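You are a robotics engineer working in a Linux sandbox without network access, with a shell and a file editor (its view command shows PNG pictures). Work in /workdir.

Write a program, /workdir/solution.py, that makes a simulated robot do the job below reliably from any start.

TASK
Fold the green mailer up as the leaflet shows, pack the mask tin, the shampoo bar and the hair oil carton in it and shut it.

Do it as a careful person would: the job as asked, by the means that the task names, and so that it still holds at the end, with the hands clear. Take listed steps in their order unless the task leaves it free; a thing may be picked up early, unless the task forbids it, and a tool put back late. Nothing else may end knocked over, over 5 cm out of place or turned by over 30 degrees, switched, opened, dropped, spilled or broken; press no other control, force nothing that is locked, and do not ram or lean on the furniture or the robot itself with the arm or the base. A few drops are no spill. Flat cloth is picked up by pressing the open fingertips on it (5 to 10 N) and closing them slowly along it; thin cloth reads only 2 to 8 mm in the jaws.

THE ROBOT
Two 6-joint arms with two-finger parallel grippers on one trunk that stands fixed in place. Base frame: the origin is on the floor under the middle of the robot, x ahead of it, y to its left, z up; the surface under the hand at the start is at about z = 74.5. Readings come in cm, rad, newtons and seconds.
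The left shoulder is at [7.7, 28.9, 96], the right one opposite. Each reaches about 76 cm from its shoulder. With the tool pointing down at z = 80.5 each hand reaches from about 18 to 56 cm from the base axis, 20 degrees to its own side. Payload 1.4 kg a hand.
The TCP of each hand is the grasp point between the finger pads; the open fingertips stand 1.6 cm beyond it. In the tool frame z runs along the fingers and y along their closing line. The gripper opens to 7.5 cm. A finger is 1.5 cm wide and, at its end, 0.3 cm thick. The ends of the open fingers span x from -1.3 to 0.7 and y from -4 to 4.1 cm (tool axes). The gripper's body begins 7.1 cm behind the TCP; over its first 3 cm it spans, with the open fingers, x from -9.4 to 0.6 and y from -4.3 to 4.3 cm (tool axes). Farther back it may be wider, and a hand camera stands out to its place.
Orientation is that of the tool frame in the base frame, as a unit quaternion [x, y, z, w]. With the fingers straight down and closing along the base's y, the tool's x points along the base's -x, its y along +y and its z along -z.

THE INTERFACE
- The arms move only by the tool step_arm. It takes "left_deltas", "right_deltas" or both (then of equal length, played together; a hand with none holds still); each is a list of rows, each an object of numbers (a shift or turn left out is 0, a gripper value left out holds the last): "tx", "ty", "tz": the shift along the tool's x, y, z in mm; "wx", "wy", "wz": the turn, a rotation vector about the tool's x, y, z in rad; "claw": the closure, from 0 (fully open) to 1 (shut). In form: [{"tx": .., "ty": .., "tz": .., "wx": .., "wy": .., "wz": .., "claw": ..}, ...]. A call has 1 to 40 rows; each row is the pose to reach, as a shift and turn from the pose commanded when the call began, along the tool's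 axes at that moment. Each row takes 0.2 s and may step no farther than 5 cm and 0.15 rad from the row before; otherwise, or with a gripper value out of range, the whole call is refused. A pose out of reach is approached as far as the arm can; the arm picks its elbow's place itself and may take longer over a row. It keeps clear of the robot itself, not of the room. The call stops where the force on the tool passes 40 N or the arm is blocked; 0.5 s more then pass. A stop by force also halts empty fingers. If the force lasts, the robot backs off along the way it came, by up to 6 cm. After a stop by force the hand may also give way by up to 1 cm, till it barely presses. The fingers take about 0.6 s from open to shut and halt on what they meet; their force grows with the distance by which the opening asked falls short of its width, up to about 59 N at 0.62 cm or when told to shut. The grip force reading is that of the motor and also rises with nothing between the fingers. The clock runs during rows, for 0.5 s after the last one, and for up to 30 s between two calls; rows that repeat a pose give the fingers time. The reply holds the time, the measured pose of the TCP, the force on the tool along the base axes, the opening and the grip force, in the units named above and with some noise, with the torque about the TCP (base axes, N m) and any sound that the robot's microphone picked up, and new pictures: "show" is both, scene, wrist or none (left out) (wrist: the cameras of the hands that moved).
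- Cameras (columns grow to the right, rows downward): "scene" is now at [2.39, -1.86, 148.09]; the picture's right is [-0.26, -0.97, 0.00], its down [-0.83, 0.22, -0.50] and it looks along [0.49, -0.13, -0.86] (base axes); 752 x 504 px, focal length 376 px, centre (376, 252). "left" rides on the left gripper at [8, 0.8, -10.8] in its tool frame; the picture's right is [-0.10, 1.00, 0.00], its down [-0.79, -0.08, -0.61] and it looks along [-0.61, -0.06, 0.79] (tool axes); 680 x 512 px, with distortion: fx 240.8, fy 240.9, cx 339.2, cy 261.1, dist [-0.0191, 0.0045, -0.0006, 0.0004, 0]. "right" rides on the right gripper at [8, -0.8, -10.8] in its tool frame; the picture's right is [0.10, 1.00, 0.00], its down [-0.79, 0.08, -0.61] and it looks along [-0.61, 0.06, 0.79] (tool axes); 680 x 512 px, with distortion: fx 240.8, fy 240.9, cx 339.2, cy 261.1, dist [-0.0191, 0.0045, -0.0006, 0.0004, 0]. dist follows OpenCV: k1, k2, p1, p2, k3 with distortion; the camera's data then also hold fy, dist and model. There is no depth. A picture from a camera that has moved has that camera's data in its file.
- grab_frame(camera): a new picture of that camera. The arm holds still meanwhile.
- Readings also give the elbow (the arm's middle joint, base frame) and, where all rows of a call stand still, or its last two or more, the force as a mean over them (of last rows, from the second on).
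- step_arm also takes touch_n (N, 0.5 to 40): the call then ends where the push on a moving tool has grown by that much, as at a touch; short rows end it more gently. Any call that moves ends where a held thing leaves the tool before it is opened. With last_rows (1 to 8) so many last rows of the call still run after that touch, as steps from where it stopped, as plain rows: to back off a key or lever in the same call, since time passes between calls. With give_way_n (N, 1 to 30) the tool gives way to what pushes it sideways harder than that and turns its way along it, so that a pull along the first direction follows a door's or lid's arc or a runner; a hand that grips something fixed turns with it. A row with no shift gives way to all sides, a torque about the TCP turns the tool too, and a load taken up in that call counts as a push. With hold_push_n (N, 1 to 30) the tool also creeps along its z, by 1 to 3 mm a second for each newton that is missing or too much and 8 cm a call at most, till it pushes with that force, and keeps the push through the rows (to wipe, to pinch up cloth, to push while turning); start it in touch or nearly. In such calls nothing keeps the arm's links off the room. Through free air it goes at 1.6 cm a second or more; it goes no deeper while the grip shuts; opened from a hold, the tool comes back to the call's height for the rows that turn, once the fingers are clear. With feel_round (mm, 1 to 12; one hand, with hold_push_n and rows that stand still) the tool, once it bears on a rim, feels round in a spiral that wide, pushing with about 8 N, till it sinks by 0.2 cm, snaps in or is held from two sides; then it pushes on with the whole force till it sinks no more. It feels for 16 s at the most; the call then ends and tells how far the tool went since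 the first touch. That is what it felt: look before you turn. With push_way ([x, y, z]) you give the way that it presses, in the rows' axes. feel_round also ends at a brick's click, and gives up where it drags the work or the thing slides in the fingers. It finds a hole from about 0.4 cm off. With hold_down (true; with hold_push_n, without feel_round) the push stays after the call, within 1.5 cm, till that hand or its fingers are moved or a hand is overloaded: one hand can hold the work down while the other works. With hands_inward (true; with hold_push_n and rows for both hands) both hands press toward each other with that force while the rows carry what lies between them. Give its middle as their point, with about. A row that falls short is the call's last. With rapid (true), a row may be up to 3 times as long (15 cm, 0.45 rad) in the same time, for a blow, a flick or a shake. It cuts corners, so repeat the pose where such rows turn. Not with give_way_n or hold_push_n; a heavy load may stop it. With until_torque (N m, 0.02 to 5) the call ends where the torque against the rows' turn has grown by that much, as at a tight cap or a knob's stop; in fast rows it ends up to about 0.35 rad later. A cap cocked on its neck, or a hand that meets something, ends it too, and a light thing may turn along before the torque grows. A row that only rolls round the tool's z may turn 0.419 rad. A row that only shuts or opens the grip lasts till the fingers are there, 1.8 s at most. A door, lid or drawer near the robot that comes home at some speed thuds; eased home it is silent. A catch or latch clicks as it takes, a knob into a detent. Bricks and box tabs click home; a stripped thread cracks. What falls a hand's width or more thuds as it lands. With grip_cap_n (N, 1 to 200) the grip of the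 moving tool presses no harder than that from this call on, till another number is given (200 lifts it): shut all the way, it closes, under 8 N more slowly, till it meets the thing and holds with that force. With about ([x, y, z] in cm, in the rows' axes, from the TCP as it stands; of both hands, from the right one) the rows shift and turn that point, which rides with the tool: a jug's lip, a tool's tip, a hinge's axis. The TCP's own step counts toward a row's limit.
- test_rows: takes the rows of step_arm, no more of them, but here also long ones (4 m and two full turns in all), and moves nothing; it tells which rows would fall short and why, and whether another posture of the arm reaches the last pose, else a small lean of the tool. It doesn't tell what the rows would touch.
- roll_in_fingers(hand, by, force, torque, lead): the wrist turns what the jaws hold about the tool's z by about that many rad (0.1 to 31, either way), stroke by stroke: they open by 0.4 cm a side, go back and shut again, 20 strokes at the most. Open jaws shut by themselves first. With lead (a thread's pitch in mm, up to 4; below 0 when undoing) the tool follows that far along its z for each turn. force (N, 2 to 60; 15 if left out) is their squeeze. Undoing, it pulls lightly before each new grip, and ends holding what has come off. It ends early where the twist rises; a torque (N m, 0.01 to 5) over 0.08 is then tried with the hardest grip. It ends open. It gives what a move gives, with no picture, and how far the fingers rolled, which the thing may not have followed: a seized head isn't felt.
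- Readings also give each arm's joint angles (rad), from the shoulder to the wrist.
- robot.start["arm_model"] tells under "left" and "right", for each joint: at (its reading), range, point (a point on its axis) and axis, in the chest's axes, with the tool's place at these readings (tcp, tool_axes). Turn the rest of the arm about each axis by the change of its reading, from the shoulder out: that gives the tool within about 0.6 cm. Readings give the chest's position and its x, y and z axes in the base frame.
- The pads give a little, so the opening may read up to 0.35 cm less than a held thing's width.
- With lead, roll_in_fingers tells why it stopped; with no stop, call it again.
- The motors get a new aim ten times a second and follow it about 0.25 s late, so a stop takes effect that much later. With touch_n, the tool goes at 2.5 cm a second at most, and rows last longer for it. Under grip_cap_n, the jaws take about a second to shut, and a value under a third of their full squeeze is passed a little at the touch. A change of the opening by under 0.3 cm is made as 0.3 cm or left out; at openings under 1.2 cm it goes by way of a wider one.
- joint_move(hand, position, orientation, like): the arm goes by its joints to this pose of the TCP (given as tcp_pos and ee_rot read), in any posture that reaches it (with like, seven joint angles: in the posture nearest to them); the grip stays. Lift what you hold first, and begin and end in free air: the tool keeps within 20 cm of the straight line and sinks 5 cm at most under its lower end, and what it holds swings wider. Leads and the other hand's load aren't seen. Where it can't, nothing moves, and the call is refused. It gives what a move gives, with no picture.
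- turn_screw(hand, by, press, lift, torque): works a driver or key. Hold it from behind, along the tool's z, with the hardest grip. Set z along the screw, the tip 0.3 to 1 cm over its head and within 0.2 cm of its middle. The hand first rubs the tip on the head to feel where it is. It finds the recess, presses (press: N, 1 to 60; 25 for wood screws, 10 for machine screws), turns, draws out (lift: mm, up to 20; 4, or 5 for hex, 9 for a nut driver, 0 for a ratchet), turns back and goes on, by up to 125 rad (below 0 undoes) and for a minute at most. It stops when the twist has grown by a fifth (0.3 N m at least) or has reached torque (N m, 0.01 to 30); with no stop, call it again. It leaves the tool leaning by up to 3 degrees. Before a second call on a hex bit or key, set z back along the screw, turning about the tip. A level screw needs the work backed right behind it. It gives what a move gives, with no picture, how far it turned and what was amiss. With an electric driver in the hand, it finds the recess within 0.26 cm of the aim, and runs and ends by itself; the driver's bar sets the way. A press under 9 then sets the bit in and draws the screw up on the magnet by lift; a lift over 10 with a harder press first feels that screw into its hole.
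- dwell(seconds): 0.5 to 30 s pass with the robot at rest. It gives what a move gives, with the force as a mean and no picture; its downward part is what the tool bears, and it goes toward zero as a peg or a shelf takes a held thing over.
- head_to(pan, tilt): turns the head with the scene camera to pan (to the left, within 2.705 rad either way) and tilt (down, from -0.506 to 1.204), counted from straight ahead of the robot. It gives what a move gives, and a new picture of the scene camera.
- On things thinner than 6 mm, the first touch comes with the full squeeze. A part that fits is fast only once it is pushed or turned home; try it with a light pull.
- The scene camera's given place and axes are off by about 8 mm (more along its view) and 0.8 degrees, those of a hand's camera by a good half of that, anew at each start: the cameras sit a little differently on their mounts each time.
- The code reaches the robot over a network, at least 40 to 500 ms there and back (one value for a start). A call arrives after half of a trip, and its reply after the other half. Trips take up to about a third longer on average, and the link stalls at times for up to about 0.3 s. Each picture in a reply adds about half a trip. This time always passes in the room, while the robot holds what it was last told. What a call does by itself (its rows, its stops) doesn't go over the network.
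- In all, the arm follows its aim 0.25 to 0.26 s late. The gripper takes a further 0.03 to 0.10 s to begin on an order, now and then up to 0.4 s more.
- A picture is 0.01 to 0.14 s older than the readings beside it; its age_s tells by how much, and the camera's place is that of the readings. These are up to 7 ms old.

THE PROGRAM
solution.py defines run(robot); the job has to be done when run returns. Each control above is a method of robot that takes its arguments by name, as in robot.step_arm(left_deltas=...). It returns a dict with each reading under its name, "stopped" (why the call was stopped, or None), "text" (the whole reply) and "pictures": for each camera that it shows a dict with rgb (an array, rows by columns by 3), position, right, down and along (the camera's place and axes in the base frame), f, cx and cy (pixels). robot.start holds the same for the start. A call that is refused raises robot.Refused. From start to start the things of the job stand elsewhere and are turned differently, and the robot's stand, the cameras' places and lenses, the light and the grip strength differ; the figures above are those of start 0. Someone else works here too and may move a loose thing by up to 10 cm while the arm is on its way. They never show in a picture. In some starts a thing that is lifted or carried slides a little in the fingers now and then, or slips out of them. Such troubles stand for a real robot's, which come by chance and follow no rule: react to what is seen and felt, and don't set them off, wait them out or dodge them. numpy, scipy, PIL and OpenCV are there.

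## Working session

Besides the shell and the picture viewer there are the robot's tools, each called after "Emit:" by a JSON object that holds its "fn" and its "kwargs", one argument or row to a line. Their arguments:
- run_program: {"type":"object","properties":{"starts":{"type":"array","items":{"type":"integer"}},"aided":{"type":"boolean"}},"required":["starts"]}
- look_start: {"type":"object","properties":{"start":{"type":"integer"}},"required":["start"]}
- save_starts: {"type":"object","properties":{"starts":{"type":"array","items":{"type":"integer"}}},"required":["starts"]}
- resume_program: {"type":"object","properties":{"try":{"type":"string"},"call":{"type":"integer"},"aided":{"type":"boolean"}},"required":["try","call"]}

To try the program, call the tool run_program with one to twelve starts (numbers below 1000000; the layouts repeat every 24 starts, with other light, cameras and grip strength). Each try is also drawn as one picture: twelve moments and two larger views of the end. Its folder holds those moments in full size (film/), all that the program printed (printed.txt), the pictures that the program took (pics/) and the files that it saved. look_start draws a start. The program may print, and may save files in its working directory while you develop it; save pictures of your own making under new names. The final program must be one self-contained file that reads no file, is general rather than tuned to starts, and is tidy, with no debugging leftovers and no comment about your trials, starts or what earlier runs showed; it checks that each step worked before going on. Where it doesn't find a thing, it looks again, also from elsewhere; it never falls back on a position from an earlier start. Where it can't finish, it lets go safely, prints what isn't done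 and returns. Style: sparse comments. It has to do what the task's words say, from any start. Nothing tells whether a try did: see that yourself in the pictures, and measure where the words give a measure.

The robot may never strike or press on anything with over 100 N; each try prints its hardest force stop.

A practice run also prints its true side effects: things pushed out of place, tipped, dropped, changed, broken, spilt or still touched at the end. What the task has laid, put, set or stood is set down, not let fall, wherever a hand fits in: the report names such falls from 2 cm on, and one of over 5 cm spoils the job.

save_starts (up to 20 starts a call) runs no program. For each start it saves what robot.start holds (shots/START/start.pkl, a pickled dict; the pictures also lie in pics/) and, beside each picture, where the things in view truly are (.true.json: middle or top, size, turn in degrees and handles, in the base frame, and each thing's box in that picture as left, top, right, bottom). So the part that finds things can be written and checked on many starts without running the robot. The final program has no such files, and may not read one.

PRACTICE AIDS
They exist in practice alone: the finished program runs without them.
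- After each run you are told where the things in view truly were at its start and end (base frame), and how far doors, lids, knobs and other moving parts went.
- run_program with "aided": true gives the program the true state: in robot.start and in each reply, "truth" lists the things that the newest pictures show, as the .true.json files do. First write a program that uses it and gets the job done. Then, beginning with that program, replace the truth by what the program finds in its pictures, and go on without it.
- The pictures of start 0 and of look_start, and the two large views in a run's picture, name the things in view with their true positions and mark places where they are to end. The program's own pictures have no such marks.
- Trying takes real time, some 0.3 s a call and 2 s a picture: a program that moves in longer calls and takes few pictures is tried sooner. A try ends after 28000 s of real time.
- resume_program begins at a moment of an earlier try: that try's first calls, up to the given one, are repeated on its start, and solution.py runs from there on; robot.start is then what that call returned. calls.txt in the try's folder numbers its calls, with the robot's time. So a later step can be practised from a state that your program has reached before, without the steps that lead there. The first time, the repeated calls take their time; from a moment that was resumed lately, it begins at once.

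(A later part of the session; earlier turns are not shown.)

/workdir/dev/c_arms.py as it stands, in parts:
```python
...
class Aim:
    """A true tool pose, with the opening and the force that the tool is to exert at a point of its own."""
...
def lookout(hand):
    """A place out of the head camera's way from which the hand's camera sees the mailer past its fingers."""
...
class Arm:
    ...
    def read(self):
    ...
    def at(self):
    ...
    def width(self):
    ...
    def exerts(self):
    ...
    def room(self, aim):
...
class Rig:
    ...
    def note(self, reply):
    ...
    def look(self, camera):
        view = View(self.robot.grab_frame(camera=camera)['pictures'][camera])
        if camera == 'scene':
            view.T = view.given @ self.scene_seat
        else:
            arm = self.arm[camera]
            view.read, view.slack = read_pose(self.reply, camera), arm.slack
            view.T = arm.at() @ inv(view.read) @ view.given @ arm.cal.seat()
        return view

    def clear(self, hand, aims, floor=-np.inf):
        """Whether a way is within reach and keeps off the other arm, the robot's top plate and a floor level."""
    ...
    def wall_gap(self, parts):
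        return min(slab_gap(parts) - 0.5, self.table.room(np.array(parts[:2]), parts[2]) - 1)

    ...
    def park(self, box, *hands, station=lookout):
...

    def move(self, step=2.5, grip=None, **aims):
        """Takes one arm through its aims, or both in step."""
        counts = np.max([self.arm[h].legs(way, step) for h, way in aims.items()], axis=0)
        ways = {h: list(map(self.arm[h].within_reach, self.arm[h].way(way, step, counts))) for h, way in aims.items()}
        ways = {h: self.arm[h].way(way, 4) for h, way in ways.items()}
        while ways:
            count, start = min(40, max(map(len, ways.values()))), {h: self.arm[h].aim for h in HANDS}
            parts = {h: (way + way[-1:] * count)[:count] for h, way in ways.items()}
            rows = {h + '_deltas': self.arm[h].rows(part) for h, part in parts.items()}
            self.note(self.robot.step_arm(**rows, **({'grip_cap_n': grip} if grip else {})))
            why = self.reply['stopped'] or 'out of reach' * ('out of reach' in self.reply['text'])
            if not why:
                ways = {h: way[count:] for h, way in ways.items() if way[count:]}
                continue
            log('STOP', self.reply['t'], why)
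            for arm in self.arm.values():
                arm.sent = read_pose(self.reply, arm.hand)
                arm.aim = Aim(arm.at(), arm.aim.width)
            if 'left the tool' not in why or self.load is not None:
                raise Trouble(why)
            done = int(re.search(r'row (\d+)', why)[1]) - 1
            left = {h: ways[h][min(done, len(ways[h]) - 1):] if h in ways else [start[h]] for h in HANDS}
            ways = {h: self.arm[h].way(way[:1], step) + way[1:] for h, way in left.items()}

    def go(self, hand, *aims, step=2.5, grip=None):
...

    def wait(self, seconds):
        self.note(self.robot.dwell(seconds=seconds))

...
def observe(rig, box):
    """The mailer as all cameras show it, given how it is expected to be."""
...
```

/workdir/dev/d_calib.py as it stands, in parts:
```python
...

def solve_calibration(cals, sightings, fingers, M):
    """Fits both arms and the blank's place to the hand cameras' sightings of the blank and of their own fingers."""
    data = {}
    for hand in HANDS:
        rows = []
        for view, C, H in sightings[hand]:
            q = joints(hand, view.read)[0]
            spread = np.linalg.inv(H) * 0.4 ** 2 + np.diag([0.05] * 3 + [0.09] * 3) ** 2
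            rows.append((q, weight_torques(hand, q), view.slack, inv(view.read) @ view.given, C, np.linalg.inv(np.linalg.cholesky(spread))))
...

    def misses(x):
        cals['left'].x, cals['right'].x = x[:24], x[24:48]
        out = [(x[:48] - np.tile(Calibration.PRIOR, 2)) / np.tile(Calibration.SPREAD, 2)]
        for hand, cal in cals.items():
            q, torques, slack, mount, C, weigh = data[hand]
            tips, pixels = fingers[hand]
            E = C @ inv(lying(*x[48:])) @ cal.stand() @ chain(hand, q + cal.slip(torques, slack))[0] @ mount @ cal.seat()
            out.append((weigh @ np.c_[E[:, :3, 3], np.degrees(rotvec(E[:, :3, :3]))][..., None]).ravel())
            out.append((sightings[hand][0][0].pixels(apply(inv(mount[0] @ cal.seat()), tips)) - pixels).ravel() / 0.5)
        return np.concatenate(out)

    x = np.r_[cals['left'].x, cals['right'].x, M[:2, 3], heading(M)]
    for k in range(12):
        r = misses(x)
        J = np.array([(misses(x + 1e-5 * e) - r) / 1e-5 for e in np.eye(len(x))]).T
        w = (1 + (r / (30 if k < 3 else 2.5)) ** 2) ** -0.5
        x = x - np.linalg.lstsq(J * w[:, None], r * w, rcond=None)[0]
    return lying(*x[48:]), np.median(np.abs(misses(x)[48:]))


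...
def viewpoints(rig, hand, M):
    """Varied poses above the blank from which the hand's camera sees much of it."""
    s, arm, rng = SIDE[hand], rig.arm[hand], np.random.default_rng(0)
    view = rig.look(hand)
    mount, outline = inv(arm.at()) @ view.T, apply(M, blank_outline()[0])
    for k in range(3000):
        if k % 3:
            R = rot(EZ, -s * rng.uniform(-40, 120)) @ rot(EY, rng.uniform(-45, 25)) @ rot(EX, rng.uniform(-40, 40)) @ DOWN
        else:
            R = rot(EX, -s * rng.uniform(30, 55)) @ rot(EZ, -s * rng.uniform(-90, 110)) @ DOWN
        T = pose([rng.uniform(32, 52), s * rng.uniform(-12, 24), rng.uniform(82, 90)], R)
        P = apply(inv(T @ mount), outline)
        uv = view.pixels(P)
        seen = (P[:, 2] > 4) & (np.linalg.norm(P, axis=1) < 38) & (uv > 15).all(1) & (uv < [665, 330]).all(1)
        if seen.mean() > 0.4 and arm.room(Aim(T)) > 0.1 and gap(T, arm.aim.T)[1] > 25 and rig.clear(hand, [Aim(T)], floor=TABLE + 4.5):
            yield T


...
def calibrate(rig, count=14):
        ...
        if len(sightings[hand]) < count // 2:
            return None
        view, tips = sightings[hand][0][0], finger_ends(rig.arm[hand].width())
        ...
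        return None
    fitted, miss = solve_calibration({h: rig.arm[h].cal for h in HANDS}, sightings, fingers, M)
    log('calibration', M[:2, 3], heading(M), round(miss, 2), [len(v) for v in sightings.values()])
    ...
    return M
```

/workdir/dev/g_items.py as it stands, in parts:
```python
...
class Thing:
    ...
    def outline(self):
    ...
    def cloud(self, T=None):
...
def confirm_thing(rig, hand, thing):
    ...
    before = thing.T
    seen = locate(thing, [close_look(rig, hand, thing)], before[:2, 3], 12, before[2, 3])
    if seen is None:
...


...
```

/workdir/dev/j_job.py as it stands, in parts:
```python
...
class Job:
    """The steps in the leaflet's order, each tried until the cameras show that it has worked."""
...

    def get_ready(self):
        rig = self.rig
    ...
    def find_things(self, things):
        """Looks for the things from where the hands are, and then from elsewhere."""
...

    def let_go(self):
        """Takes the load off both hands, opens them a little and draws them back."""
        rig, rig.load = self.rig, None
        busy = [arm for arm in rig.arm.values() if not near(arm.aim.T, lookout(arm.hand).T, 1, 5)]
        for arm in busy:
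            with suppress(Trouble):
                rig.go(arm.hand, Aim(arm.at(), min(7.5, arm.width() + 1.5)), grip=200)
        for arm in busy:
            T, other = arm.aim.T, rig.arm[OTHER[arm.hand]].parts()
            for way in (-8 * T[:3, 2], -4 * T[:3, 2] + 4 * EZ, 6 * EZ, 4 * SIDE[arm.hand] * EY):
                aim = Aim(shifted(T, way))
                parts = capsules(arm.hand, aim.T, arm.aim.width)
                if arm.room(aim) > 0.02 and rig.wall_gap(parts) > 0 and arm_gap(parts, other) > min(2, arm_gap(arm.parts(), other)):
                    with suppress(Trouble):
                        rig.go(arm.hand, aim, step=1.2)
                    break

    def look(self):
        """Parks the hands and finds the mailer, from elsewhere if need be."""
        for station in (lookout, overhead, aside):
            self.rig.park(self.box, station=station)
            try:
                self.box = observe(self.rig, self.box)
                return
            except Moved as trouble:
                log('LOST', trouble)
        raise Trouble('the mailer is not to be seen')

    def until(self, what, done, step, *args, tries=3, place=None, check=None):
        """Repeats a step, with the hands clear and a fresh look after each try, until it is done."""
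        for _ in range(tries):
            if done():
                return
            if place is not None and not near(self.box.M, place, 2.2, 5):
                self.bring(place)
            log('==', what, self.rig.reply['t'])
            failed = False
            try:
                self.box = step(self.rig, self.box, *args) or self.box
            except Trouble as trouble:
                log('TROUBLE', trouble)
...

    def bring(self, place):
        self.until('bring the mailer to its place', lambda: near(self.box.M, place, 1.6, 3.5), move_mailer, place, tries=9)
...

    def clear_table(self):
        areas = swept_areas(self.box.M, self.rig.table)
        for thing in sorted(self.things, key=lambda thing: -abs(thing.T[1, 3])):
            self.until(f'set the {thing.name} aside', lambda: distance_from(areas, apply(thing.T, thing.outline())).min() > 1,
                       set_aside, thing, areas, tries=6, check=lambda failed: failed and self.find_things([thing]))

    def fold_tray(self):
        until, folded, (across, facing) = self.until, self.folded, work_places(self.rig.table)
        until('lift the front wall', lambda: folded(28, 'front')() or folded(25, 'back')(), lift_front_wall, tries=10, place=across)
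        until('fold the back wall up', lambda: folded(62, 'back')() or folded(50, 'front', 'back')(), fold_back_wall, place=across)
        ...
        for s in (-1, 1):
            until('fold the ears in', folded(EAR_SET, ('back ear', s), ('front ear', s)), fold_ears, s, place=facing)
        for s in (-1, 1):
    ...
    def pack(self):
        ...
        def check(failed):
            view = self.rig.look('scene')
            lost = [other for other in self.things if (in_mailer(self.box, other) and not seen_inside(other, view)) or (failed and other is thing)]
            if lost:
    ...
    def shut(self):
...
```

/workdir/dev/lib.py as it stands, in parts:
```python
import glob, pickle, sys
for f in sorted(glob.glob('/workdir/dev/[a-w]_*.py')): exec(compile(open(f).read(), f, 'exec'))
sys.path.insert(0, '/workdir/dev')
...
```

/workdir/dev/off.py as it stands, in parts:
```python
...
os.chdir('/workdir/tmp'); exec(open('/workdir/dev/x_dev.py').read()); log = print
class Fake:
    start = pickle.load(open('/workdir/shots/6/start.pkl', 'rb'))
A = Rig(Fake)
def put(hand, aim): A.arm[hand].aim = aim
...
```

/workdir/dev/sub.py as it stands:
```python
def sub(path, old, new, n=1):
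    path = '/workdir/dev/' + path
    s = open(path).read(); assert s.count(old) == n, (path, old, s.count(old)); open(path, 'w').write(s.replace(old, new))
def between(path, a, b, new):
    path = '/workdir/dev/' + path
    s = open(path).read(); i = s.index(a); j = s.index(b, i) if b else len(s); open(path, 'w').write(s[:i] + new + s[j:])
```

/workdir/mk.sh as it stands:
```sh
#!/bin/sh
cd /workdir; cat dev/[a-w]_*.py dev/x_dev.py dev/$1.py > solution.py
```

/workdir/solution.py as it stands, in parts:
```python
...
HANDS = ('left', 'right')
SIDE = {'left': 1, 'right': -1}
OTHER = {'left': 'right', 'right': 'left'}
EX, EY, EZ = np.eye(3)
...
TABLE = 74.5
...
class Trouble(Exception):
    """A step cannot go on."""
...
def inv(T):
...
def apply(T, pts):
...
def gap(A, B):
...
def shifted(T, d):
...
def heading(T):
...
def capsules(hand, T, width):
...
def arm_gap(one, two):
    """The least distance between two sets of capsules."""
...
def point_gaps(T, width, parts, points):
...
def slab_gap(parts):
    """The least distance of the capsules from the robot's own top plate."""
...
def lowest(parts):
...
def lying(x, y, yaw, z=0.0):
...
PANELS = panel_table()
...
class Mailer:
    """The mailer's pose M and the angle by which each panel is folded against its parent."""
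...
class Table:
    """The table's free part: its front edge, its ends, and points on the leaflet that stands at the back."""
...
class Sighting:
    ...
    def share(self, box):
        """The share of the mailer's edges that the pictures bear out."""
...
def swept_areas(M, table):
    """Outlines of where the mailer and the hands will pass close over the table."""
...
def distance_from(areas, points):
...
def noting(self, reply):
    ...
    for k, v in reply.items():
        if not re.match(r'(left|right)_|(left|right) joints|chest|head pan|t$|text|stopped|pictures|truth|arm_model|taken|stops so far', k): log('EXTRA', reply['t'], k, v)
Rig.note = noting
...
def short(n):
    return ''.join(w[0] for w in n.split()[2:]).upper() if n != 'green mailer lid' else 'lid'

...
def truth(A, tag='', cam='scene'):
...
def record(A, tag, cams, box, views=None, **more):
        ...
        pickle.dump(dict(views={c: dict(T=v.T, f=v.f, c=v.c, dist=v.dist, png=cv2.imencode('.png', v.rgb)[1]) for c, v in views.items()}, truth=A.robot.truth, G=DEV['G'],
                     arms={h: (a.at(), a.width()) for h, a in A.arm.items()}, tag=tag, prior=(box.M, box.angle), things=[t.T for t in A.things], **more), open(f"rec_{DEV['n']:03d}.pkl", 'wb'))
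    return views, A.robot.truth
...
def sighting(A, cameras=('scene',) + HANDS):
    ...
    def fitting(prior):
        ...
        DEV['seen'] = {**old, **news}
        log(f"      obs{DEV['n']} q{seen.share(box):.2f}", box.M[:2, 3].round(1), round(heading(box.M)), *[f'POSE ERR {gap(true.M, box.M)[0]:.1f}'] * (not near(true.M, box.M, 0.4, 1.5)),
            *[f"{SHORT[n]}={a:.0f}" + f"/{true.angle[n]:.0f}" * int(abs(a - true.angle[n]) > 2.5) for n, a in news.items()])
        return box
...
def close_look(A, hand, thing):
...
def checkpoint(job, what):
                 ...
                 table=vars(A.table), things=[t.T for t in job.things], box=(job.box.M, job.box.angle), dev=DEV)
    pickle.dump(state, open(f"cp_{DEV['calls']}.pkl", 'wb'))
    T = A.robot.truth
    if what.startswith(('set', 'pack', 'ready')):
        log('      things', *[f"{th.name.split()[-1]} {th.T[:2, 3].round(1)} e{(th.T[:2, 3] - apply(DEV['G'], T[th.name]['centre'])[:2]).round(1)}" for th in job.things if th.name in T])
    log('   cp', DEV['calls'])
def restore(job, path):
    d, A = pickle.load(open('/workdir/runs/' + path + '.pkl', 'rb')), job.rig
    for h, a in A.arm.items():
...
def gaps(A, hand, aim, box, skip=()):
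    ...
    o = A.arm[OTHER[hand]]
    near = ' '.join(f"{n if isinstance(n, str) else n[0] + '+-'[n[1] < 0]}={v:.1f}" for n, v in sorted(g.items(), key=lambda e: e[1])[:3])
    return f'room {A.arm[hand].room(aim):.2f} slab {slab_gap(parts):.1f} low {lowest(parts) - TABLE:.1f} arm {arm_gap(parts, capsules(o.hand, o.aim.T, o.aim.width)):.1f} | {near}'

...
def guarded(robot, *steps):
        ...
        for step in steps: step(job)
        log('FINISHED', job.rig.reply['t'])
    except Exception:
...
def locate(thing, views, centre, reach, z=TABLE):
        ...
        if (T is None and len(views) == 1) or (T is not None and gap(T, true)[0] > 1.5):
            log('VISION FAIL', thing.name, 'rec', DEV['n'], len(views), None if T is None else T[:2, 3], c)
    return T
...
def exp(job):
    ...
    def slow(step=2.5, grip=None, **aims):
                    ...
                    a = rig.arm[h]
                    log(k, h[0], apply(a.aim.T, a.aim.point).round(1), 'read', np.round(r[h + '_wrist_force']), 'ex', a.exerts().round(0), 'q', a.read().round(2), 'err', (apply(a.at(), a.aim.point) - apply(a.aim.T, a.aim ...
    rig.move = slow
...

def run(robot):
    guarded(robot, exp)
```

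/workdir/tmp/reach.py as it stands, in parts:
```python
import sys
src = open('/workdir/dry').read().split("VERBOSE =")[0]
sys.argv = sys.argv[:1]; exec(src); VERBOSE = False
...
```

```bash
cd /workdir && cp -r dev bak/dev_070 && python3 - <<'EOF'
import re, glob
exec(open('dev/sub.py').read())
for f in glob.glob('dev/[a-h]_*.py'):
    lines = open(f).read().split('\n')
    lines = [l for l in lines if not re.match(r"\s*(for hand in tracks: )?(report|log)\(", l)]
    open(f, 'w').write('\n'.join(lines))
sub('g_items.py', "close_look(rig, hand, thing)", "rig.look(hand)")
sub('d_calib.py', "    fitted, miss = solve_calibration(", "    fitted = solve_calibration(")
sub('d_calib.py', "    return lying(*x[48:]), np.median(np.abs(misses(x)[48:]))", "    misses(x)\n    return lying(*x[48:])")
between('j_job.py', "    def let_go(self):", "    def bring(", '''    def let_go(self):
        """Sets down what is carried, takes the load off both hands, opens them a little and draws them back."""
        rig = self.rig
        with suppress(Trouble):
            rig.set_load_down()
        busy = [arm for arm in rig.arm.values() if not near(arm.aim.T, lookout(arm.hand).T, 1, 5)]
        for arm in busy:
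            with suppress(Trouble):
                rig.go(arm.hand, Aim(arm.at(), min(7.5, arm.width() + 1.5)), grip=200)
        for arm in busy:
            T, other = arm.aim.T, rig.arm[OTHER[arm.hand]].parts()
            for way in (-8 * T[:3, 2], -4 * T[:3, 2] + 4 * EZ, 6 * EZ, 4 * SIDE[arm.hand] * EY):
                aim = Aim(shifted(T, way))
                parts = capsules(arm.hand, aim.T, arm.aim.width)
                if arm.room(aim) > 0.02 and rig.wall_gap(parts) > 0 and arm_gap(parts, other) > min(2, arm_gap(arm.parts(), other)):
                    with suppress(Trouble):
                        rig.go(arm.hand, aim, step=1.2)
                    break

    def look(self):
        """Parks the hands and finds the mailer, from elsewhere if need be."""
        for station in (lookout, overhead, aside):
            try:
                self.rig.park(self.box, station=station)
                self.box = observe(self.rig, self.box)
                return
            except Trouble:
                self.let_go()
        raise Trouble('the mailer is not to be seen')

    def attempt(self, what, step, args, check):
        """Tries a step once, and then takes a fresh look with the hands clear."""
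        failed = False
        try:
            self.box = step(self.rig, self.box, *args) or self.box
        except Trouble as trouble:
            print(f'Trying to {what}: {trouble}.')
            failed = True
            self.let_go()
            with suppress(Moved):
                self.box = observe(self.rig, self.box)
        self.look()
        if check:
            check(failed)

    def until(self, what, done, step, *args, tries=4, place=None, check=None):
        """Repeats a step, with the mailer in its place, until it is done."""
        for _ in range(tries):
            if done():
                return
            if place is not None and not near(self.box.M, place, 2.2, 5):
                self.bring(place)
            self.attempt(what, step, args, check)
        if not done():
            raise Trouble(f'it was not possible to {what}')

''')
between('j_job.py', "    def clear_table(self):", "    def fold_tray", '''    def clear_table(self):
        for _ in range(2):
            self.find_things(self.things)
            areas = swept_areas(self.box.M, self.rig.table)
            for thing in sorted(self.things, key=lambda thing: -abs(thing.T[1, 3])):
                self.until(f'set the {thing.name} aside', lambda: distance_from(areas, apply(thing.T, thing.outline())).min() > 1,
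                           set_aside, thing, areas, tries=6, check=lambda failed: failed and self.find_things([thing]))

''')
open('dev/j_job.py', 'a').write('''

def run(robot):
    job = Job(robot)
    steps = [('find the mailer', job.get_ready), ('clear the table', job.clear_table), ('fold the mailer up', job.fold_tray),
             ('pack the things', job.pack), ('shut the mailer', job.shut)]
    for k, (_, step) in enumerate(steps):
        try:
            step()
        except Exception as trouble:
            job.let_go()
            print(f'Stopped: {trouble}. Not done: ' + ', '.join(what for what, _ in steps[k:]) + '.')
            return
    print('The mailer is folded, packed and shut.')
''')
sub('c_arms.py', """    def wait(self, seconds):""", '''    def set_load_down(self):
        """Lowers a thing that is still in the fingers until it bears on something."""
        load, self.load = self.load, None
        for arm in self.arm.values():
            for _ in range(0 if load is None or arm.aim.width > 0 else 40):
                if arm.width() < 1 or apply(arm.at(), load)[:, 2].min() < TABLE + 0.2 or arm.exerts()[2] < -4:
                    break
                self.go(arm.hand, Aim(shifted(arm.aim.T, -0.7 * EZ)))

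    def wait(self, seconds):''')
sub('c_arms.py', """        return min(slab_gap(parts) - 0.5, self.table.room(np.array(parts[:2]), parts[2]) - 1)""", """        return min(slab_gap(parts) - 0.5, self.table.room(np.array(parts[:2]), parts[2]) - 1 if self.table else np.inf)""")
sub('c_arms.py', """            count, start = min(40, max(map(len, ways.values()))), {h: self.arm[h].aim for h in HANDS}
            parts = {h: (way + way[-1:] * count)[:count] for h, way in ways.items()}
            rows = {h + '_deltas': self.arm[h].rows(part) for h, part in parts.items()}
            self.note(self.robot.step_arm(**rows, **({'grip_cap_n': grip} if grip else {})))
""", """            count, start = min(40, max(map(len, ways.values()))), {h: self.arm[h].aim for h in HANDS}
            self.send({h: (way + way[-1:] * count)[:count] for h, way in ways.items()}, grip)
""")
sub('c_arms.py', """    def move(self, step=2.5""", """    def send(self, ways, grip):
        before = {hand: dict(vars(self.arm[hand])) for hand in ways}
        rows = {hand + '_deltas': self.arm[hand].rows(way) for hand, way in ways.items()}
        try:
            self.note(self.robot.step_arm(**rows, **({'grip_cap_n': grip} if grip else {})))
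        except self.robot.Refused as refusal:
            for hand, state in before.items():
                vars(self.arm[hand]).update(state)
            raise Trouble(str(refusal)) from None

    def move(self, step=2.5""")
EOF
cat > dev/x_dev.py <<'EOF'


import pickle, time, os, sys, traceback
np.set_printoptions(precision=2, suppress=True, linewidth=200)
LOG, MOVES = open('log.txt', 'w'), open('moves.txt', 'w')
def log(*a):
    print(*a, file=LOG, flush=True)
    print(*a, file=MOVES, flush=True)

DEV = dict(G=np.eye(4), n=0, calls=0, rec=True, seen=None)
JOB = []

def wrapped(owner, name):
    def deco(f):
        old = owner[name] if isinstance(owner, dict) else getattr(owner, name)
        new = lambda *a, **k: f(old, *a, **k)
        owner.__setitem__(name, new) if isinstance(owner, dict) else setattr(owner, name, new)
    return deco

@wrapped(Rig, 'note')
def _(old, self, reply):
    old(self, reply)
    for k, v in reply.items():
        if not re.match(r'(left|right)_|(left|right) joints|chest|head pan|t$|text|stopped|pictures|truth|arm_model|taken|stops so far', k): log('EXTRA', reply['t'], k, v)

def caller():
    names = [f'{f.name}:{f.lineno}' for f in traceback.extract_stack() if f.name not in ('<lambda>', '_', 'caller', 'move', 'go', 'send')]
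    return '>'.join(names[-2:])

@wrapped(Rig, 'send')
def _(old, self, ways, grip):
    old(self, ways, grip)
    r = self.reply
    for h in ways:
        arm = self.arm[h]
        err = apply(arm.at(), arm.aim.point) - apply(arm.aim.T, arm.aim.point)
        print(' ', DEV['calls'], r['t'], caller(), h[0], len(ways[h]), apply(arm.aim.T, arm.aim.point).round(1), 'err', err.round(1), 'F', arm.exerts().round(0), 'read', np.round(r[h + '_wrist_force']), 'w', arm.width(), file=MOVES, flush=True)
    if r['stopped'] or 'out of reach' in r['text']: log('STOP', r['t'], 'call', DEV['calls'], caller(), (r['stopped'] or 'out of reach')[:90])

class Spy:
    def __init__(self, robot):
        self.robot, self.start, self.truth, self.Refused = robot, robot.start, {}, getattr(robot, 'Refused', KeyError)
    def __getattr__(self, name):
        def call(**k):
            r = getattr(self.robot, name)(**k)
            DEV['calls'] += 1
            if name == 'grab_frame': self.truth.update({t['name']: t for t in r.get('truth') or []})
            return r
        return call

def short(n):
    return ''.join(w[0] for w in n.split()[2:]).upper() if n != 'green mailer lid' else 'lid'

NAMES = dict(FW='front', BW='back', lid='lid', TF='tuck')
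for c, s in (('L', -1), ('R', 1)):
    NAMES.update({c + 'OW': ('outer', s), c + 'WT': ('top', s), c + 'IW': ('inner', s), c + 'FE': ('front ear', s), c + 'BE': ('back ear', s), c + 'LW': ('wing', s)})
SHORT = {v: k for k, v in NAMES.items()}

def truth_box(T, box):
    m = T.get('green mailer')
    M = DEV['G'] @ lying(*m['centre'][:2], m['yaw']) if m else box.M
    return Mailer(M, {**box.angle, **{NAMES[short(t['name'])]: t['now'] for t in T.values() if 'now' in t}})

def record(A, tag, box, views, **more):
    DEV['n'] += 1
    if DEV['rec']:
        pickle.dump(dict(views={c: dict(T=v.T, f=v.f, c=v.c, dist=v.dist, png=cv2.imencode('.png', v.rgb)[1]) for c, v in views.items()}, truth=A.robot.truth, G=DEV['G'],
                     arms={h: (a.at(), a.width()) for h, a in A.arm.items()}, tag=tag, prior=(box.M, box.angle), things=[t.T for t in A.things], **more), open(f"rec_{DEV['n']:03d}.pkl", 'wb'))
    return A.robot.truth

@wrapped(globals(), 'sighting')
def _(old, A, cameras=('scene',) + HANDS):
    A.robot.truth = {}
    seen = old(A, cameras)
    fit = seen.fit
    def fitting(prior):
        box = fit(prior)
        T = record(A, 'observe', prior, dict(zip(cameras, seen.views)))
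        true, old = truth_box(T, box), DEV['seen'] or {}
        news = {n: a for n, a in box.angle.items() if abs(a - old.get(n, 0)) > 2.5 or abs(a - true.angle[n]) > 4}
        DEV['seen'] = {**old, **news}
        log(f"      obs{DEV['n']} q{seen.share(box):.2f}", box.M[:2, 3].round(1), round(heading(box.M)), *[f'POSE ERR {gap(true.M, box.M)[0]:.1f}'] * (not near(true.M, box.M, 0.4, 1.5)),
            *[f"{SHORT[n]}={a:.0f}" + f"/{true.angle[n]:.0f}" * int(abs(a - true.angle[n]) > 2.5) for n, a in news.items()])
        return box
    seen.fit = fitting
    return seen

@wrapped(globals(), 'locate')
def _(old, thing, views, centre, reach, z=TABLE):
    T, A = old(thing, views, centre, reach, z), JOB[0].rig
    if len(views) == 1 or thing is A.things[0] or T is None:
        record(A, 'thing', JOB[0].box, dict(enumerate(views)), name=thing.name, centre=centre, reach=reach, z=z)
    t = A.robot.truth.get(thing.name)
    if len(views) == 1 or T is None: log('   seen', thing.name, 'rec', DEV['n'], len(views), T if T is None or thing.T is None else (T - thing.T)[:2, 3].round(1))
    if t:
        c = apply(DEV['G'], t['centre'])
        if (T is None and len(views) == 1) or (T is not None and np.linalg.norm(T[:2, 3] - c[:2]) > 1.5):
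            log('VISION FAIL', thing.name, 'rec', DEV['n'], len(views), None if T is None else T[:2, 3], c, 'tilt', t.get('tilt'))
    return T

@wrapped(globals(), 'seen_inside')
def _(old, thing, view):
    ok = old(thing, view)
    if not ok:
        record(JOB[0].rig, 'inside', JOB[0].box, dict(scene=view), name=thing.name); log('   NOT INSIDE', thing.name, 'rec', DEV['n'])
    return ok

@wrapped(globals(), 'carry')
def _(old, rig, box, thing, way, goal, rise):
    log('   carry', thing.name, way[1], way[2], goal[:2, 3].round(1))
    return old(rig, box, thing, way, goal, rise)

def checkpoint(job):
    A = job.rig
    state = dict(arms={h: dict(x=a.cal.x, frame=a.cal.frame, sent=a.sent, slack=a.slack, trim=a.trim, aim=vars(a.aim)) for h, a in A.arm.items()}, seat=A.scene_seat,
                 table=vars(A.table), things=[t.T for t in job.things], box=(job.box.M, job.box.angle), dev=DEV)
    pickle.dump(state, open(f"cp_{DEV['calls']}.pkl", 'wb'))

def restore(job, path):
    d, A = pickle.load(open('/workdir/runs/' + path + '.pkl', 'rb')), job.rig
    for h, a in A.arm.items():
        s = d['arms'][h]
        a.cal.x, a.cal.frame, a.sent, a.slack, a.trim, a.aim = s['x'], s['frame'], s['sent'], s['slack'], s['trim'], Aim(**s['aim'])
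    A.scene_seat, A.table, job.box = d['seat'], Table.__new__(Table), Mailer(*d['box'])
    vars(A.table).update(d['table'])
    for th, T in zip(job.things, d['things']): th.T = T
    DEV.update(d['dev']); DEV['seen'] = None

@wrapped(Job, 'attempt')
def _(old, job, what, step, args, check):
    checkpoint(job)
    log('==', what, job.rig.reply['t'], 'cp', DEV['calls'])
    def logged(*a):
        try: return step(*a)
        except Trouble as trouble:
            log('TROUBLE', str(trouble)[:100], [f'{f.name}:{f.lineno}' for f in traceback.extract_tb(trouble.__traceback__) if f.name not in ('<lambda>', '_', 'logged')][:3]); raise
    old(job, what, logged, args, check)
    T = job.rig.robot.truth
    if what.startswith(('set', 'pack')):
        log('      things', *[f"{th.name.split()[-1]} {th.T[:2, 3].round(1)}" + (f" e{(th.T[:2, 3] - apply(DEV['G'], T[th.name]['centre'])[:2]).round(1)}" if th.name in T else '') for th in job.things])

@wrapped(Job, 'get_ready')
def _(old, job):
    old(job)
    t = job.rig.table
    log('table', t.front, t.back, t.right, t.left, job.box.M[:2, 3], round(heading(job.box.M)), 't', job.rig.reply['t'], 'cp', DEV['calls'])
    m = job.rig.robot.truth.get('green mailer')
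    if m: DEV['G'] = job.box.M @ inv(lying(*m['centre'][:2], m['yaw']))
    checkpoint(job)

def gaps(A, hand, aim, box, skip=()):
    w = aim.width if aim.width is not None else A.arm[hand].aim.width
    parts = capsules(hand, aim.T, w)
    g = {n: point_gaps(aim.T, w, parts, box.cloud([n])).min() for n in PANELS if n not in skip}
    o = A.arm[OTHER[hand]]
    near = ' '.join(f"{n if isinstance(n, str) else n[0] + '+-'[n[1] < 0]}={v:.1f}" for n, v in sorted(g.items(), key=lambda e: e[1])[:3])
    return f'room {A.arm[hand].room(aim):.2f} slab {slab_gap(parts):.1f} low {lowest(parts) - TABLE:.1f} arm {arm_gap(parts, capsules(o.hand, o.aim.T, o.aim.width)):.1f} | {near}'

def guarded(robot, *steps):
    job = Job(Spy(robot)); JOB.append(job)
    try:
        for step in steps: step(job)
        log('FINISHED', job.rig.reply['t'], DEV['calls'])
    except Exception:
        log('FAILED', job.rig.reply['t'], [f'{f.name}:{f.lineno}' for f in traceback.extract_tb(sys.exc_info()[2]) if f.name not in ('<lambda>', '_')], repr(sys.exc_info()[1]))
EOF
cat > dev/e1.py <<'EOF'


def run(robot):
    guarded(robot, Job.get_ready, Job.clear_table, Job.fold_tray, Job.pack, Job.shut)
EOF
cat > mkfinal.sh <<'EOF'
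#!/bin/sh
cd /workdir; cat dev/[a-w]_*.py > solution.py
EOF
chmod +x mkfinal.sh
cat > lg <<'EOF'
#!/bin/sh
# usage: lg run start [pattern]  -- compact log
f=runs/$1_start$2/log.txt
if [ -n "$3" ]; then grep -E "$3" $f | cut -c1-190; else grep -vE "^   (seen|carry)|things " $f | cut -c1-150 | tr -s ' ' | awk '/^==/{printf "\n%s |", $0; next}{printf "%s;", $0}'; echo; fi
EOF
cat > sm <<'EOF'
#!/bin/sh
# usage: sm run -- troubles of all starts
for d in /workdir/runs/$1_start*; do echo "${d##*_}: $(grep -c '^==' $d/log.txt) steps; $(grep -E '^(TROUBLE|STOP|VISION|FAILED|FINISHED|   NOT)|POSE ERR' $d/log.txt | cut -c1-170 | tr -s ' ' | tr '\n' ';')"; done
EOF
chmod +x sm
python3 - <<'EOF'
s = open('/workdir/dry').read()
s = s.replace("exec(compile(open('/workdir/solution.py').read(), '/workdir/solution.py', 'exec'))", "for f in sorted(glob.glob('/workdir/dev/[a-w]_*.py')): exec(compile(open(f).read(), f, 'exec'))")
s = s.replace("class Fake:\n", "class Fake:\n    Refused = KeyError\n").replace("def checkpoint(*a): HOLD[0] = 0.23\n", "_look = Job.look\ndef look(job): HOLD[0] = 0.23; _look(job)\nJob.look = look\n")
open('/workdir/dry', 'w').write(s)
EOF
./mk.sh e1; python3 -c "
import os; os.chdir('/workdir/tmp'); exec(open('/workdir/solution.py').read())"; grep -n "log(\|report\|truth" dev/[a-w]_*.py | cut -c1-120; time ./dry 14
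```

```text
dev/a_base.py:198:    """What lies between readings and truth: joint offsets, sag under load, and the seats of camera an
dev/b_view.py:46:        return cv2.GaussianBlur(np.dstack([self.tint, self.green, np.log(self.rgb[..., :2].astype(np.fl
dev/b_view.py:51:        L = np.log(cv2.GaussianBlur(self.rgb.astype(np.float32), (0, 0), 0.6) + 6)
14 dry ok 730 s 320 calls 106 cpu
real	1m47.242s
user	1m39.542s
sys	0m7.873s
```

Emit:
{"fn": "run_program", "kwargs": {
  "starts": [32,35,38,41,43,36,40,44,23,25,27,33],
  "aided": true
}}

```text
start 32: the program ran to its end; ended at 1322 s after 581 calls; force stops 1, the hardest at 40 N; side effects: none; picture: runs/071_start32/film.png
truly, at the start (base frame, cm): green mailer middle [54.2, -6.8, 74.6], turned 72.0 degrees; mask tin middle [46.8, -46.3, 75.7], turned 126.0 degrees; green mailer inside top [53.8, -6.7, 74.8], turned 72.0 degrees; shampoo bar middle [56.2, 29.5, 75.5], turned -74.0 degrees; hair oil carton middle [47.8, 19.3, 75.6], turned -76.0 degrees; green mailer right lid wing middle [41.1, 9.2, 74.6], turned to 0.0 degrees (shut 90.0, open 0.0); green mailer tuck flap middle [29.8, 1.4, 74.6], turned to -0.0 degrees (shut 90.0, open 0.0); green mailer left lid wing middle [34.1, -11.7, 74.6], turned to 0.0 degrees (shut 90.0, open 0.0); green mailer lid middle [37.7, -1.3, 74.6], turned to -0.0 degrees (shut 90.0, open 0.0); green mailer left back ear middle [42.2, -15.4, 74.6], turned to 0.0 degrees (shut 90.0, open 0.0); green mailer right back ear middle [49.8, 7.3, 74.6], turned to 0.0 degrees (shut 90.0, open 0.0); green mailer back wall middle [45.9, -4.0, 74.6], turned to -0.0 degrees (shut 90.0, open 0.0); green mailer left outer wall middle [50.1, -19.1, 74.6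], turned to -0.0 degrees (shut 90.0, open 0.0); green mailer left wall top middle [49.0, -22.4, 74.6], turned to 0.0 degrees (shut 90.0, open 0.0); green mailer left inner wall middle [47.9, -25.7, 74.6], turned to 0.0 degrees (shut 90.0, open 0.0); green mailer right outer wall middle [58.3, 5.6, 74.6], turned to -0.0 degrees (shut 90.0, open 0.0)
truly, at the end (base frame, cm): green mailer left wall top middle [41.4, 10.2, 80.9], turned to 90.6 degrees (shut 90.0, open 0.0); green mailer right wall top middle [41.5, -8.8, 80.9], turned to 90.7 degrees (shut 90.0, open 0.0); green mailer left outer wall middle [41.4, 10.5, 77.8], turned to 89.6 degrees (shut 90.0, open 0.0); green mailer right outer wall middle [41.5, -9.2, 77.8], turned to 89.6 degrees (shut 90.0, open 0.0); green mailer left lid wing middle [41.5, 9.3, 78.4], turned to 91.2 degrees (shut 90.0, open 0.0); green mailer left inner wall middle [41.4, 9.8, 77.8], turned to 88.8 degrees (shut 90.0, open 0.0); green mailer right lid wing middle [41.5, -7.9, 78.4], turned to 93.4 degrees (shut 90.0, open 0.0); green mailer right inner wall middle [41.5, -8.4, 77.8], turned to 88.7 degrees (shut 90.0, open 0.0); green mailer lid middle [41.5, 0.7, 80.7], turned to 91.2 degrees (shut 90.0, open 0.0); green mailer front wall middle [35.7, 0.7, 77.8], turned to 89.2 degrees (shut 90.0, open 0.0); green mailer back wall middle [47.0, 0.7, 77.8], turned to 91.2 degrees (shut 90.0, open 0.0)
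truly, parts that move: green mailer right lid wing turns from 90 (shut) to 0 (open) degrees: 0 at the start, 0 to 158.2 on the way, 93.4 at the end; green mailer tuck flap turns from 90 (shut) to 0 (open) degrees: -0 at the start, -0.3 to 129.2 on the way, 88.4 at the end; green mailer left lid wing turns from 90 (shut) to 0 (open) degrees: 0 at the start, 0 to 156.7 on the way, 91.2 at the end; green mailer lid turns from 90 (shut) to 0 (open) degrees: -0 at the start, -10.5 to 91.2 on the way, 91.2 at the end; green mailer left back ear turns from 90 (shut) to 0 (open) degrees: 0 at the start, -2.7 to 147.1 on the way, 89.5 at the end; green mailer right back ear turns from 90 (shut) to 0 (open) degrees: 0 at the start, -2.7 to 150.2 on the way, 89.5 at the end; green mailer back wall turns from 90 (shut) to 0 (open) degrees: -0 at the start, -0.3 to 135.9 on the way, 91.2 at the end; green mailer left outer wall turns from 90 (shut) to 0 (open) degrees: -0 at the start, -0 to 90.4 on the way, 89.6 at the end
Trying to roll a side wall in: stopped in row 5 (right hand): the force on the tool passed its limit at 40 N (the readings are from after the stop); the commanded pose is now the measured one.

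start 35: the program ran to its end; ended at 1152 s after 508 calls; force stops 0; side effects: none; picture: runs/071_start35/film.png
truly, at the start (base frame, cm): green mailer middle [46.6, -21.2, 74.6], turned -40.0 degrees; mask tin middle [59.0, -44.6, 75.7], turned 49.0 degrees; green mailer inside top [46.9, -20.9, 74.8], turned -40.0 degrees; shampoo bar middle [31.6, 24.3, 75.5], turned 74.0 degrees; hair oil carton middle [60.7, 15.9, 75.6], turned -109.0 degrees; green mailer left inner wall middle [31.4, -8.4, 74.6], turned to 0.0 degrees (shut 90.0, open 0.0); green mailer left front ear middle [31.9, -20.1, 74.6], turned to -0.0 degrees (shut 90.0, open 0.0); green mailer left wall top middle [34.0, -10.6, 74.6], turned to 0.0 degrees (shut 90.0, open 0.0); green mailer front wall middle [41.0, -27.9, 74.6], turned to 0.0 degrees (shut 90.0, open 0.0); green mailer left outer wall middle [36.7, -12.8, 74.6], turned to -0.0 degrees (shut 90.0, open 0.0); green mailer left back ear middle [43.0, -6.8, 74.6], turned to 0.0 degrees (shut 90.0, open 0.0); green mailer left lid wing middle [49.5, -0.7, 74.6], turned to 0.0 degrees (shut 90.0, open 0.0); green mailer back wall middle [52.3, -14.5, 74.6], turned to -0.0 degrees (shut 90.0, open 0.0); green mailer right front ear middle [50.2, -35.6, 74.6], turned to -0.0 degrees (shut 90.0, open 0.0); green mailer right outer wall middle [56.6, -29.6, 74.6], turned to -0.0 degrees (shut 90.0, open 0.0); green mailer right wall top middle [59.2, -31.8, 74.6], turned to 0.0 degrees (shut 90.0, open 0.0)
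truly, at the end (base frame, cm): green mailer right wall top middle [40.8, -11.2, 81.0], turned to 89.8 degrees (shut 90.0, open 0.0); green mailer left wall top middle [42.3, 7.8, 81.0], turned to 90.4 degrees (shut 90.0, open 0.0); green mailer right outer wall middle [40.8, -11.5, 77.8], turned to 89.6 degrees (shut 90.0, open 0.0); green mailer right lid wing middle [41.0, -10.1, 78.4], turned to 95.4 degrees (shut 90.0, open 0.0); green mailer right inner wall middle [40.9, -10.8, 77.9], turned to 89.6 degrees (shut 90.0, open 0.0); green mailer left outer wall middle [42.3, 8.1, 77.8], turned to 89.6 degrees (shut 90.0, open 0.0); green mailer left lid wing middle [42.4, 6.9, 78.4], turned to 90.8 degrees (shut 90.0, open 0.0); green mailer left inner wall middle [42.3, 7.4, 77.8], turned to 89.0 degrees (shut 90.0, open 0.0); green mailer lid middle [41.6, -1.7, 80.7], turned to 91.3 degrees (shut 90.0, open 0.0); green mailer front wall middle [35.9, -1.2, 77.8], turned to 89.3 degrees (shut 90.0, open 0.0); green mailer back wall middle [47.1, -2.1, 77.8], turned to 91.1 degrees (shut 90.0, open 0.0)
truly, parts that move: green mailer left inner wall turns from 90 (shut) to 0 (open) degrees: 0 at the start, 0 to 107.1 on the way, 89 at the end; green mailer left front ear turns from 90 (shut) to 0 (open) degrees: -0 at the start, -0 to 159.3 on the way, 89.5 at the end; green mailer left wall top turns from 90 (shut) to 0 (open) degrees: 0 at the start, 0 to 98 on the way, 90.4 at the end; green mailer front wall turns from 90 (shut) to 0 (open) degrees: 0 at the start, 0 to 103.3 on the way, 89.3 at the end; green mailer left outer wall turns from 90 (shut) to 0 (open) degrees: -0 at the start, -0 to 90.4 on the way, 89.6 at the end; green mailer left back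 ear turns from 90 (shut) to 0 (open) degrees: 0 at the start, -2.3 to 147.1 on the way, 89.5 at the end; green mailer left lid wing turns from 90 (shut) to 0 (open) degrees: 0 at the start, -0.1 to 153.4 on the way, 90.8 at the end; green mailer back wall turns from 90 (shut) to 0 (open) degrees: -0 at the start, -0.3 to 135.6 on the way, 91.1 at the end

start 38: the program ran to its end; ended at 1305 s after 582 calls; force stops 1, the hardest at 40 N; side effects: none; picture: runs/071_start38/film.png
truly, at the start (base frame, cm): green mailer middle [36.2, -9.0, 74.6], turned -83.0 degrees; mask tin middle [54.5, -31.1, 75.7], turned -11.0 degrees; green mailer inside top [36.6, -9.0, 74.8], turned -83.0 degrees; shampoo bar middle [37.8, 22.1, 75.5], turned -149.0 degrees; hair oil carton middle [46.7, 16.9, 75.6], turned 153.0 degrees; green mailer front wall middle [27.5, -10.1, 74.6], turned to 0.0 degrees (shut 90.0, open 0.0); green mailer right front ear middle [29.0, -22.0, 74.6], turned to -0.0 degrees (shut 90.0, open 0.0); green mailer right outer wall middle [37.7, -22.0, 74.6], turned to -0.0 degrees (shut 90.0, open 0.0); green mailer right wall top middle [38.1, -25.4, 74.6], turned to 0.0 degrees (shut 90.0, open 0.0); green mailer back wall middle [44.9, -8.0, 74.6], turned to -0.0 degrees (shut 90.0, open 0.0); green mailer right inner wall middle [38.5, -28.8, 74.6], turned to 0.0 degrees (shut 90.0, open 0.0); green mailer right back ear middle [46.2, -19.9, 74.6], turned to 0.0 degrees (shut 90.0, open 0.0); green mailer left front ear middle [26.2, 1.9, 74.6], turned to -0.0 degrees (shut 90.0, open 0.0); green mailer left wall top middle [34.3, 7.3, 74.6], turned to 0.0 degrees (shut 90.0, open 0.0); green mailer left inner wall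 middle [33.9, 10.7, 74.6], turned to 0.0 degrees (shut 90.0, open 0.0); green mailer left outer wall middle [34.7, 3.9, 74.6], turned to -0.0 degrees (shut 90.0, open 0.0)
truly, at the end (base frame, cm): green mailer right wall top middle [38.6, -9.8, 81.0], turned to 89.9 degrees (shut 90.0, open 0.0); green mailer left wall top middle [38.7, 9.2, 80.9], turned to 90.5 degrees (shut 90.0, open 0.0); green mailer right outer wall middle [38.6, -10.1, 77.8], turned to 89.6 degrees (shut 90.0, open 0.0); green mailer right lid wing middle [38.7, -8.8, 78.4], turned to 95.3 degrees (shut 90.0, open 0.0); green mailer right inner wall middle [38.6, -9.4, 77.9], turned to 89.5 degrees (shut 90.0, open 0.0); green mailer left outer wall middle [38.7, 9.6, 77.8], turned to 89.6 degrees (shut 90.0, open 0.0); green mailer left lid wing middle [38.8, 8.3, 78.4], turned to 92.2 degrees (shut 90.0, open 0.0); green mailer left inner wall middle [38.7, 8.9, 77.8], turned to 88.8 degrees (shut 90.0, open 0.0); green mailer lid middle [38.7, -0.3, 80.7], turned to 91.2 degrees (shut 90.0, open 0.0); green mailer front wall middle [33.0, -0.2, 77.8], turned to 89.2 degrees (shut 90.0, open 0.0); green mailer back wall middle [44.2, -0.3, 77.8], turned to 91.2 degrees (shut 90.0, open 0.0)
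truly, parts that move: green mailer front wall turns from 90 (shut) to 0 (open) degrees: 0 at the start, 0 to 103.3 on the way, 89.2 at the end; green mailer right front ear turns from 90 (shut) to 0 (open) degrees: -0 at the start, -0 to 163.6 on the way, 89.5 at the end; green mailer right outer wall turns from 90 (shut) to 0 (open) degrees: -0 at the start, -0 to 90.4 on the way, 89.6 at the end; green mailer right wall top turns from 90 (shut) to 0 (open) degrees: 0 at the start, -0.2 to 98 on the way, 89.9 at the end; green mailer back wall turns from 90 (shut) to 0 (open) degrees: -0 at the start, -0.3 to 136 on the way, 91.2 at the end; green mailer right inner wall turns from 90 (shut) to 0 (open) degrees: 0 at the start, 0 to 105.9 on the way, 89.5 at the end; green mailer right back ear turns from 90 (shut) to 0 (open) degrees: 0 at the start, -2.8 to 150.2 on the way, 89.5 at the end; green mailer left front ear turns from 90 (shut) to 0 (open) degrees: -0 at the start, -0 to 164.1 on the way, 89.5 at the end
Trying to bring the mailer to its place: stopped in row 3 (left hand): the force on the tool passed its limit at 40 N (the readings are from after the stop); the commanded pose is now the measured one.

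start 41: the program ran to its end; ended at 1385 s after 563 calls; force stops 0; side effects: none; picture: runs/071_start41/film.png
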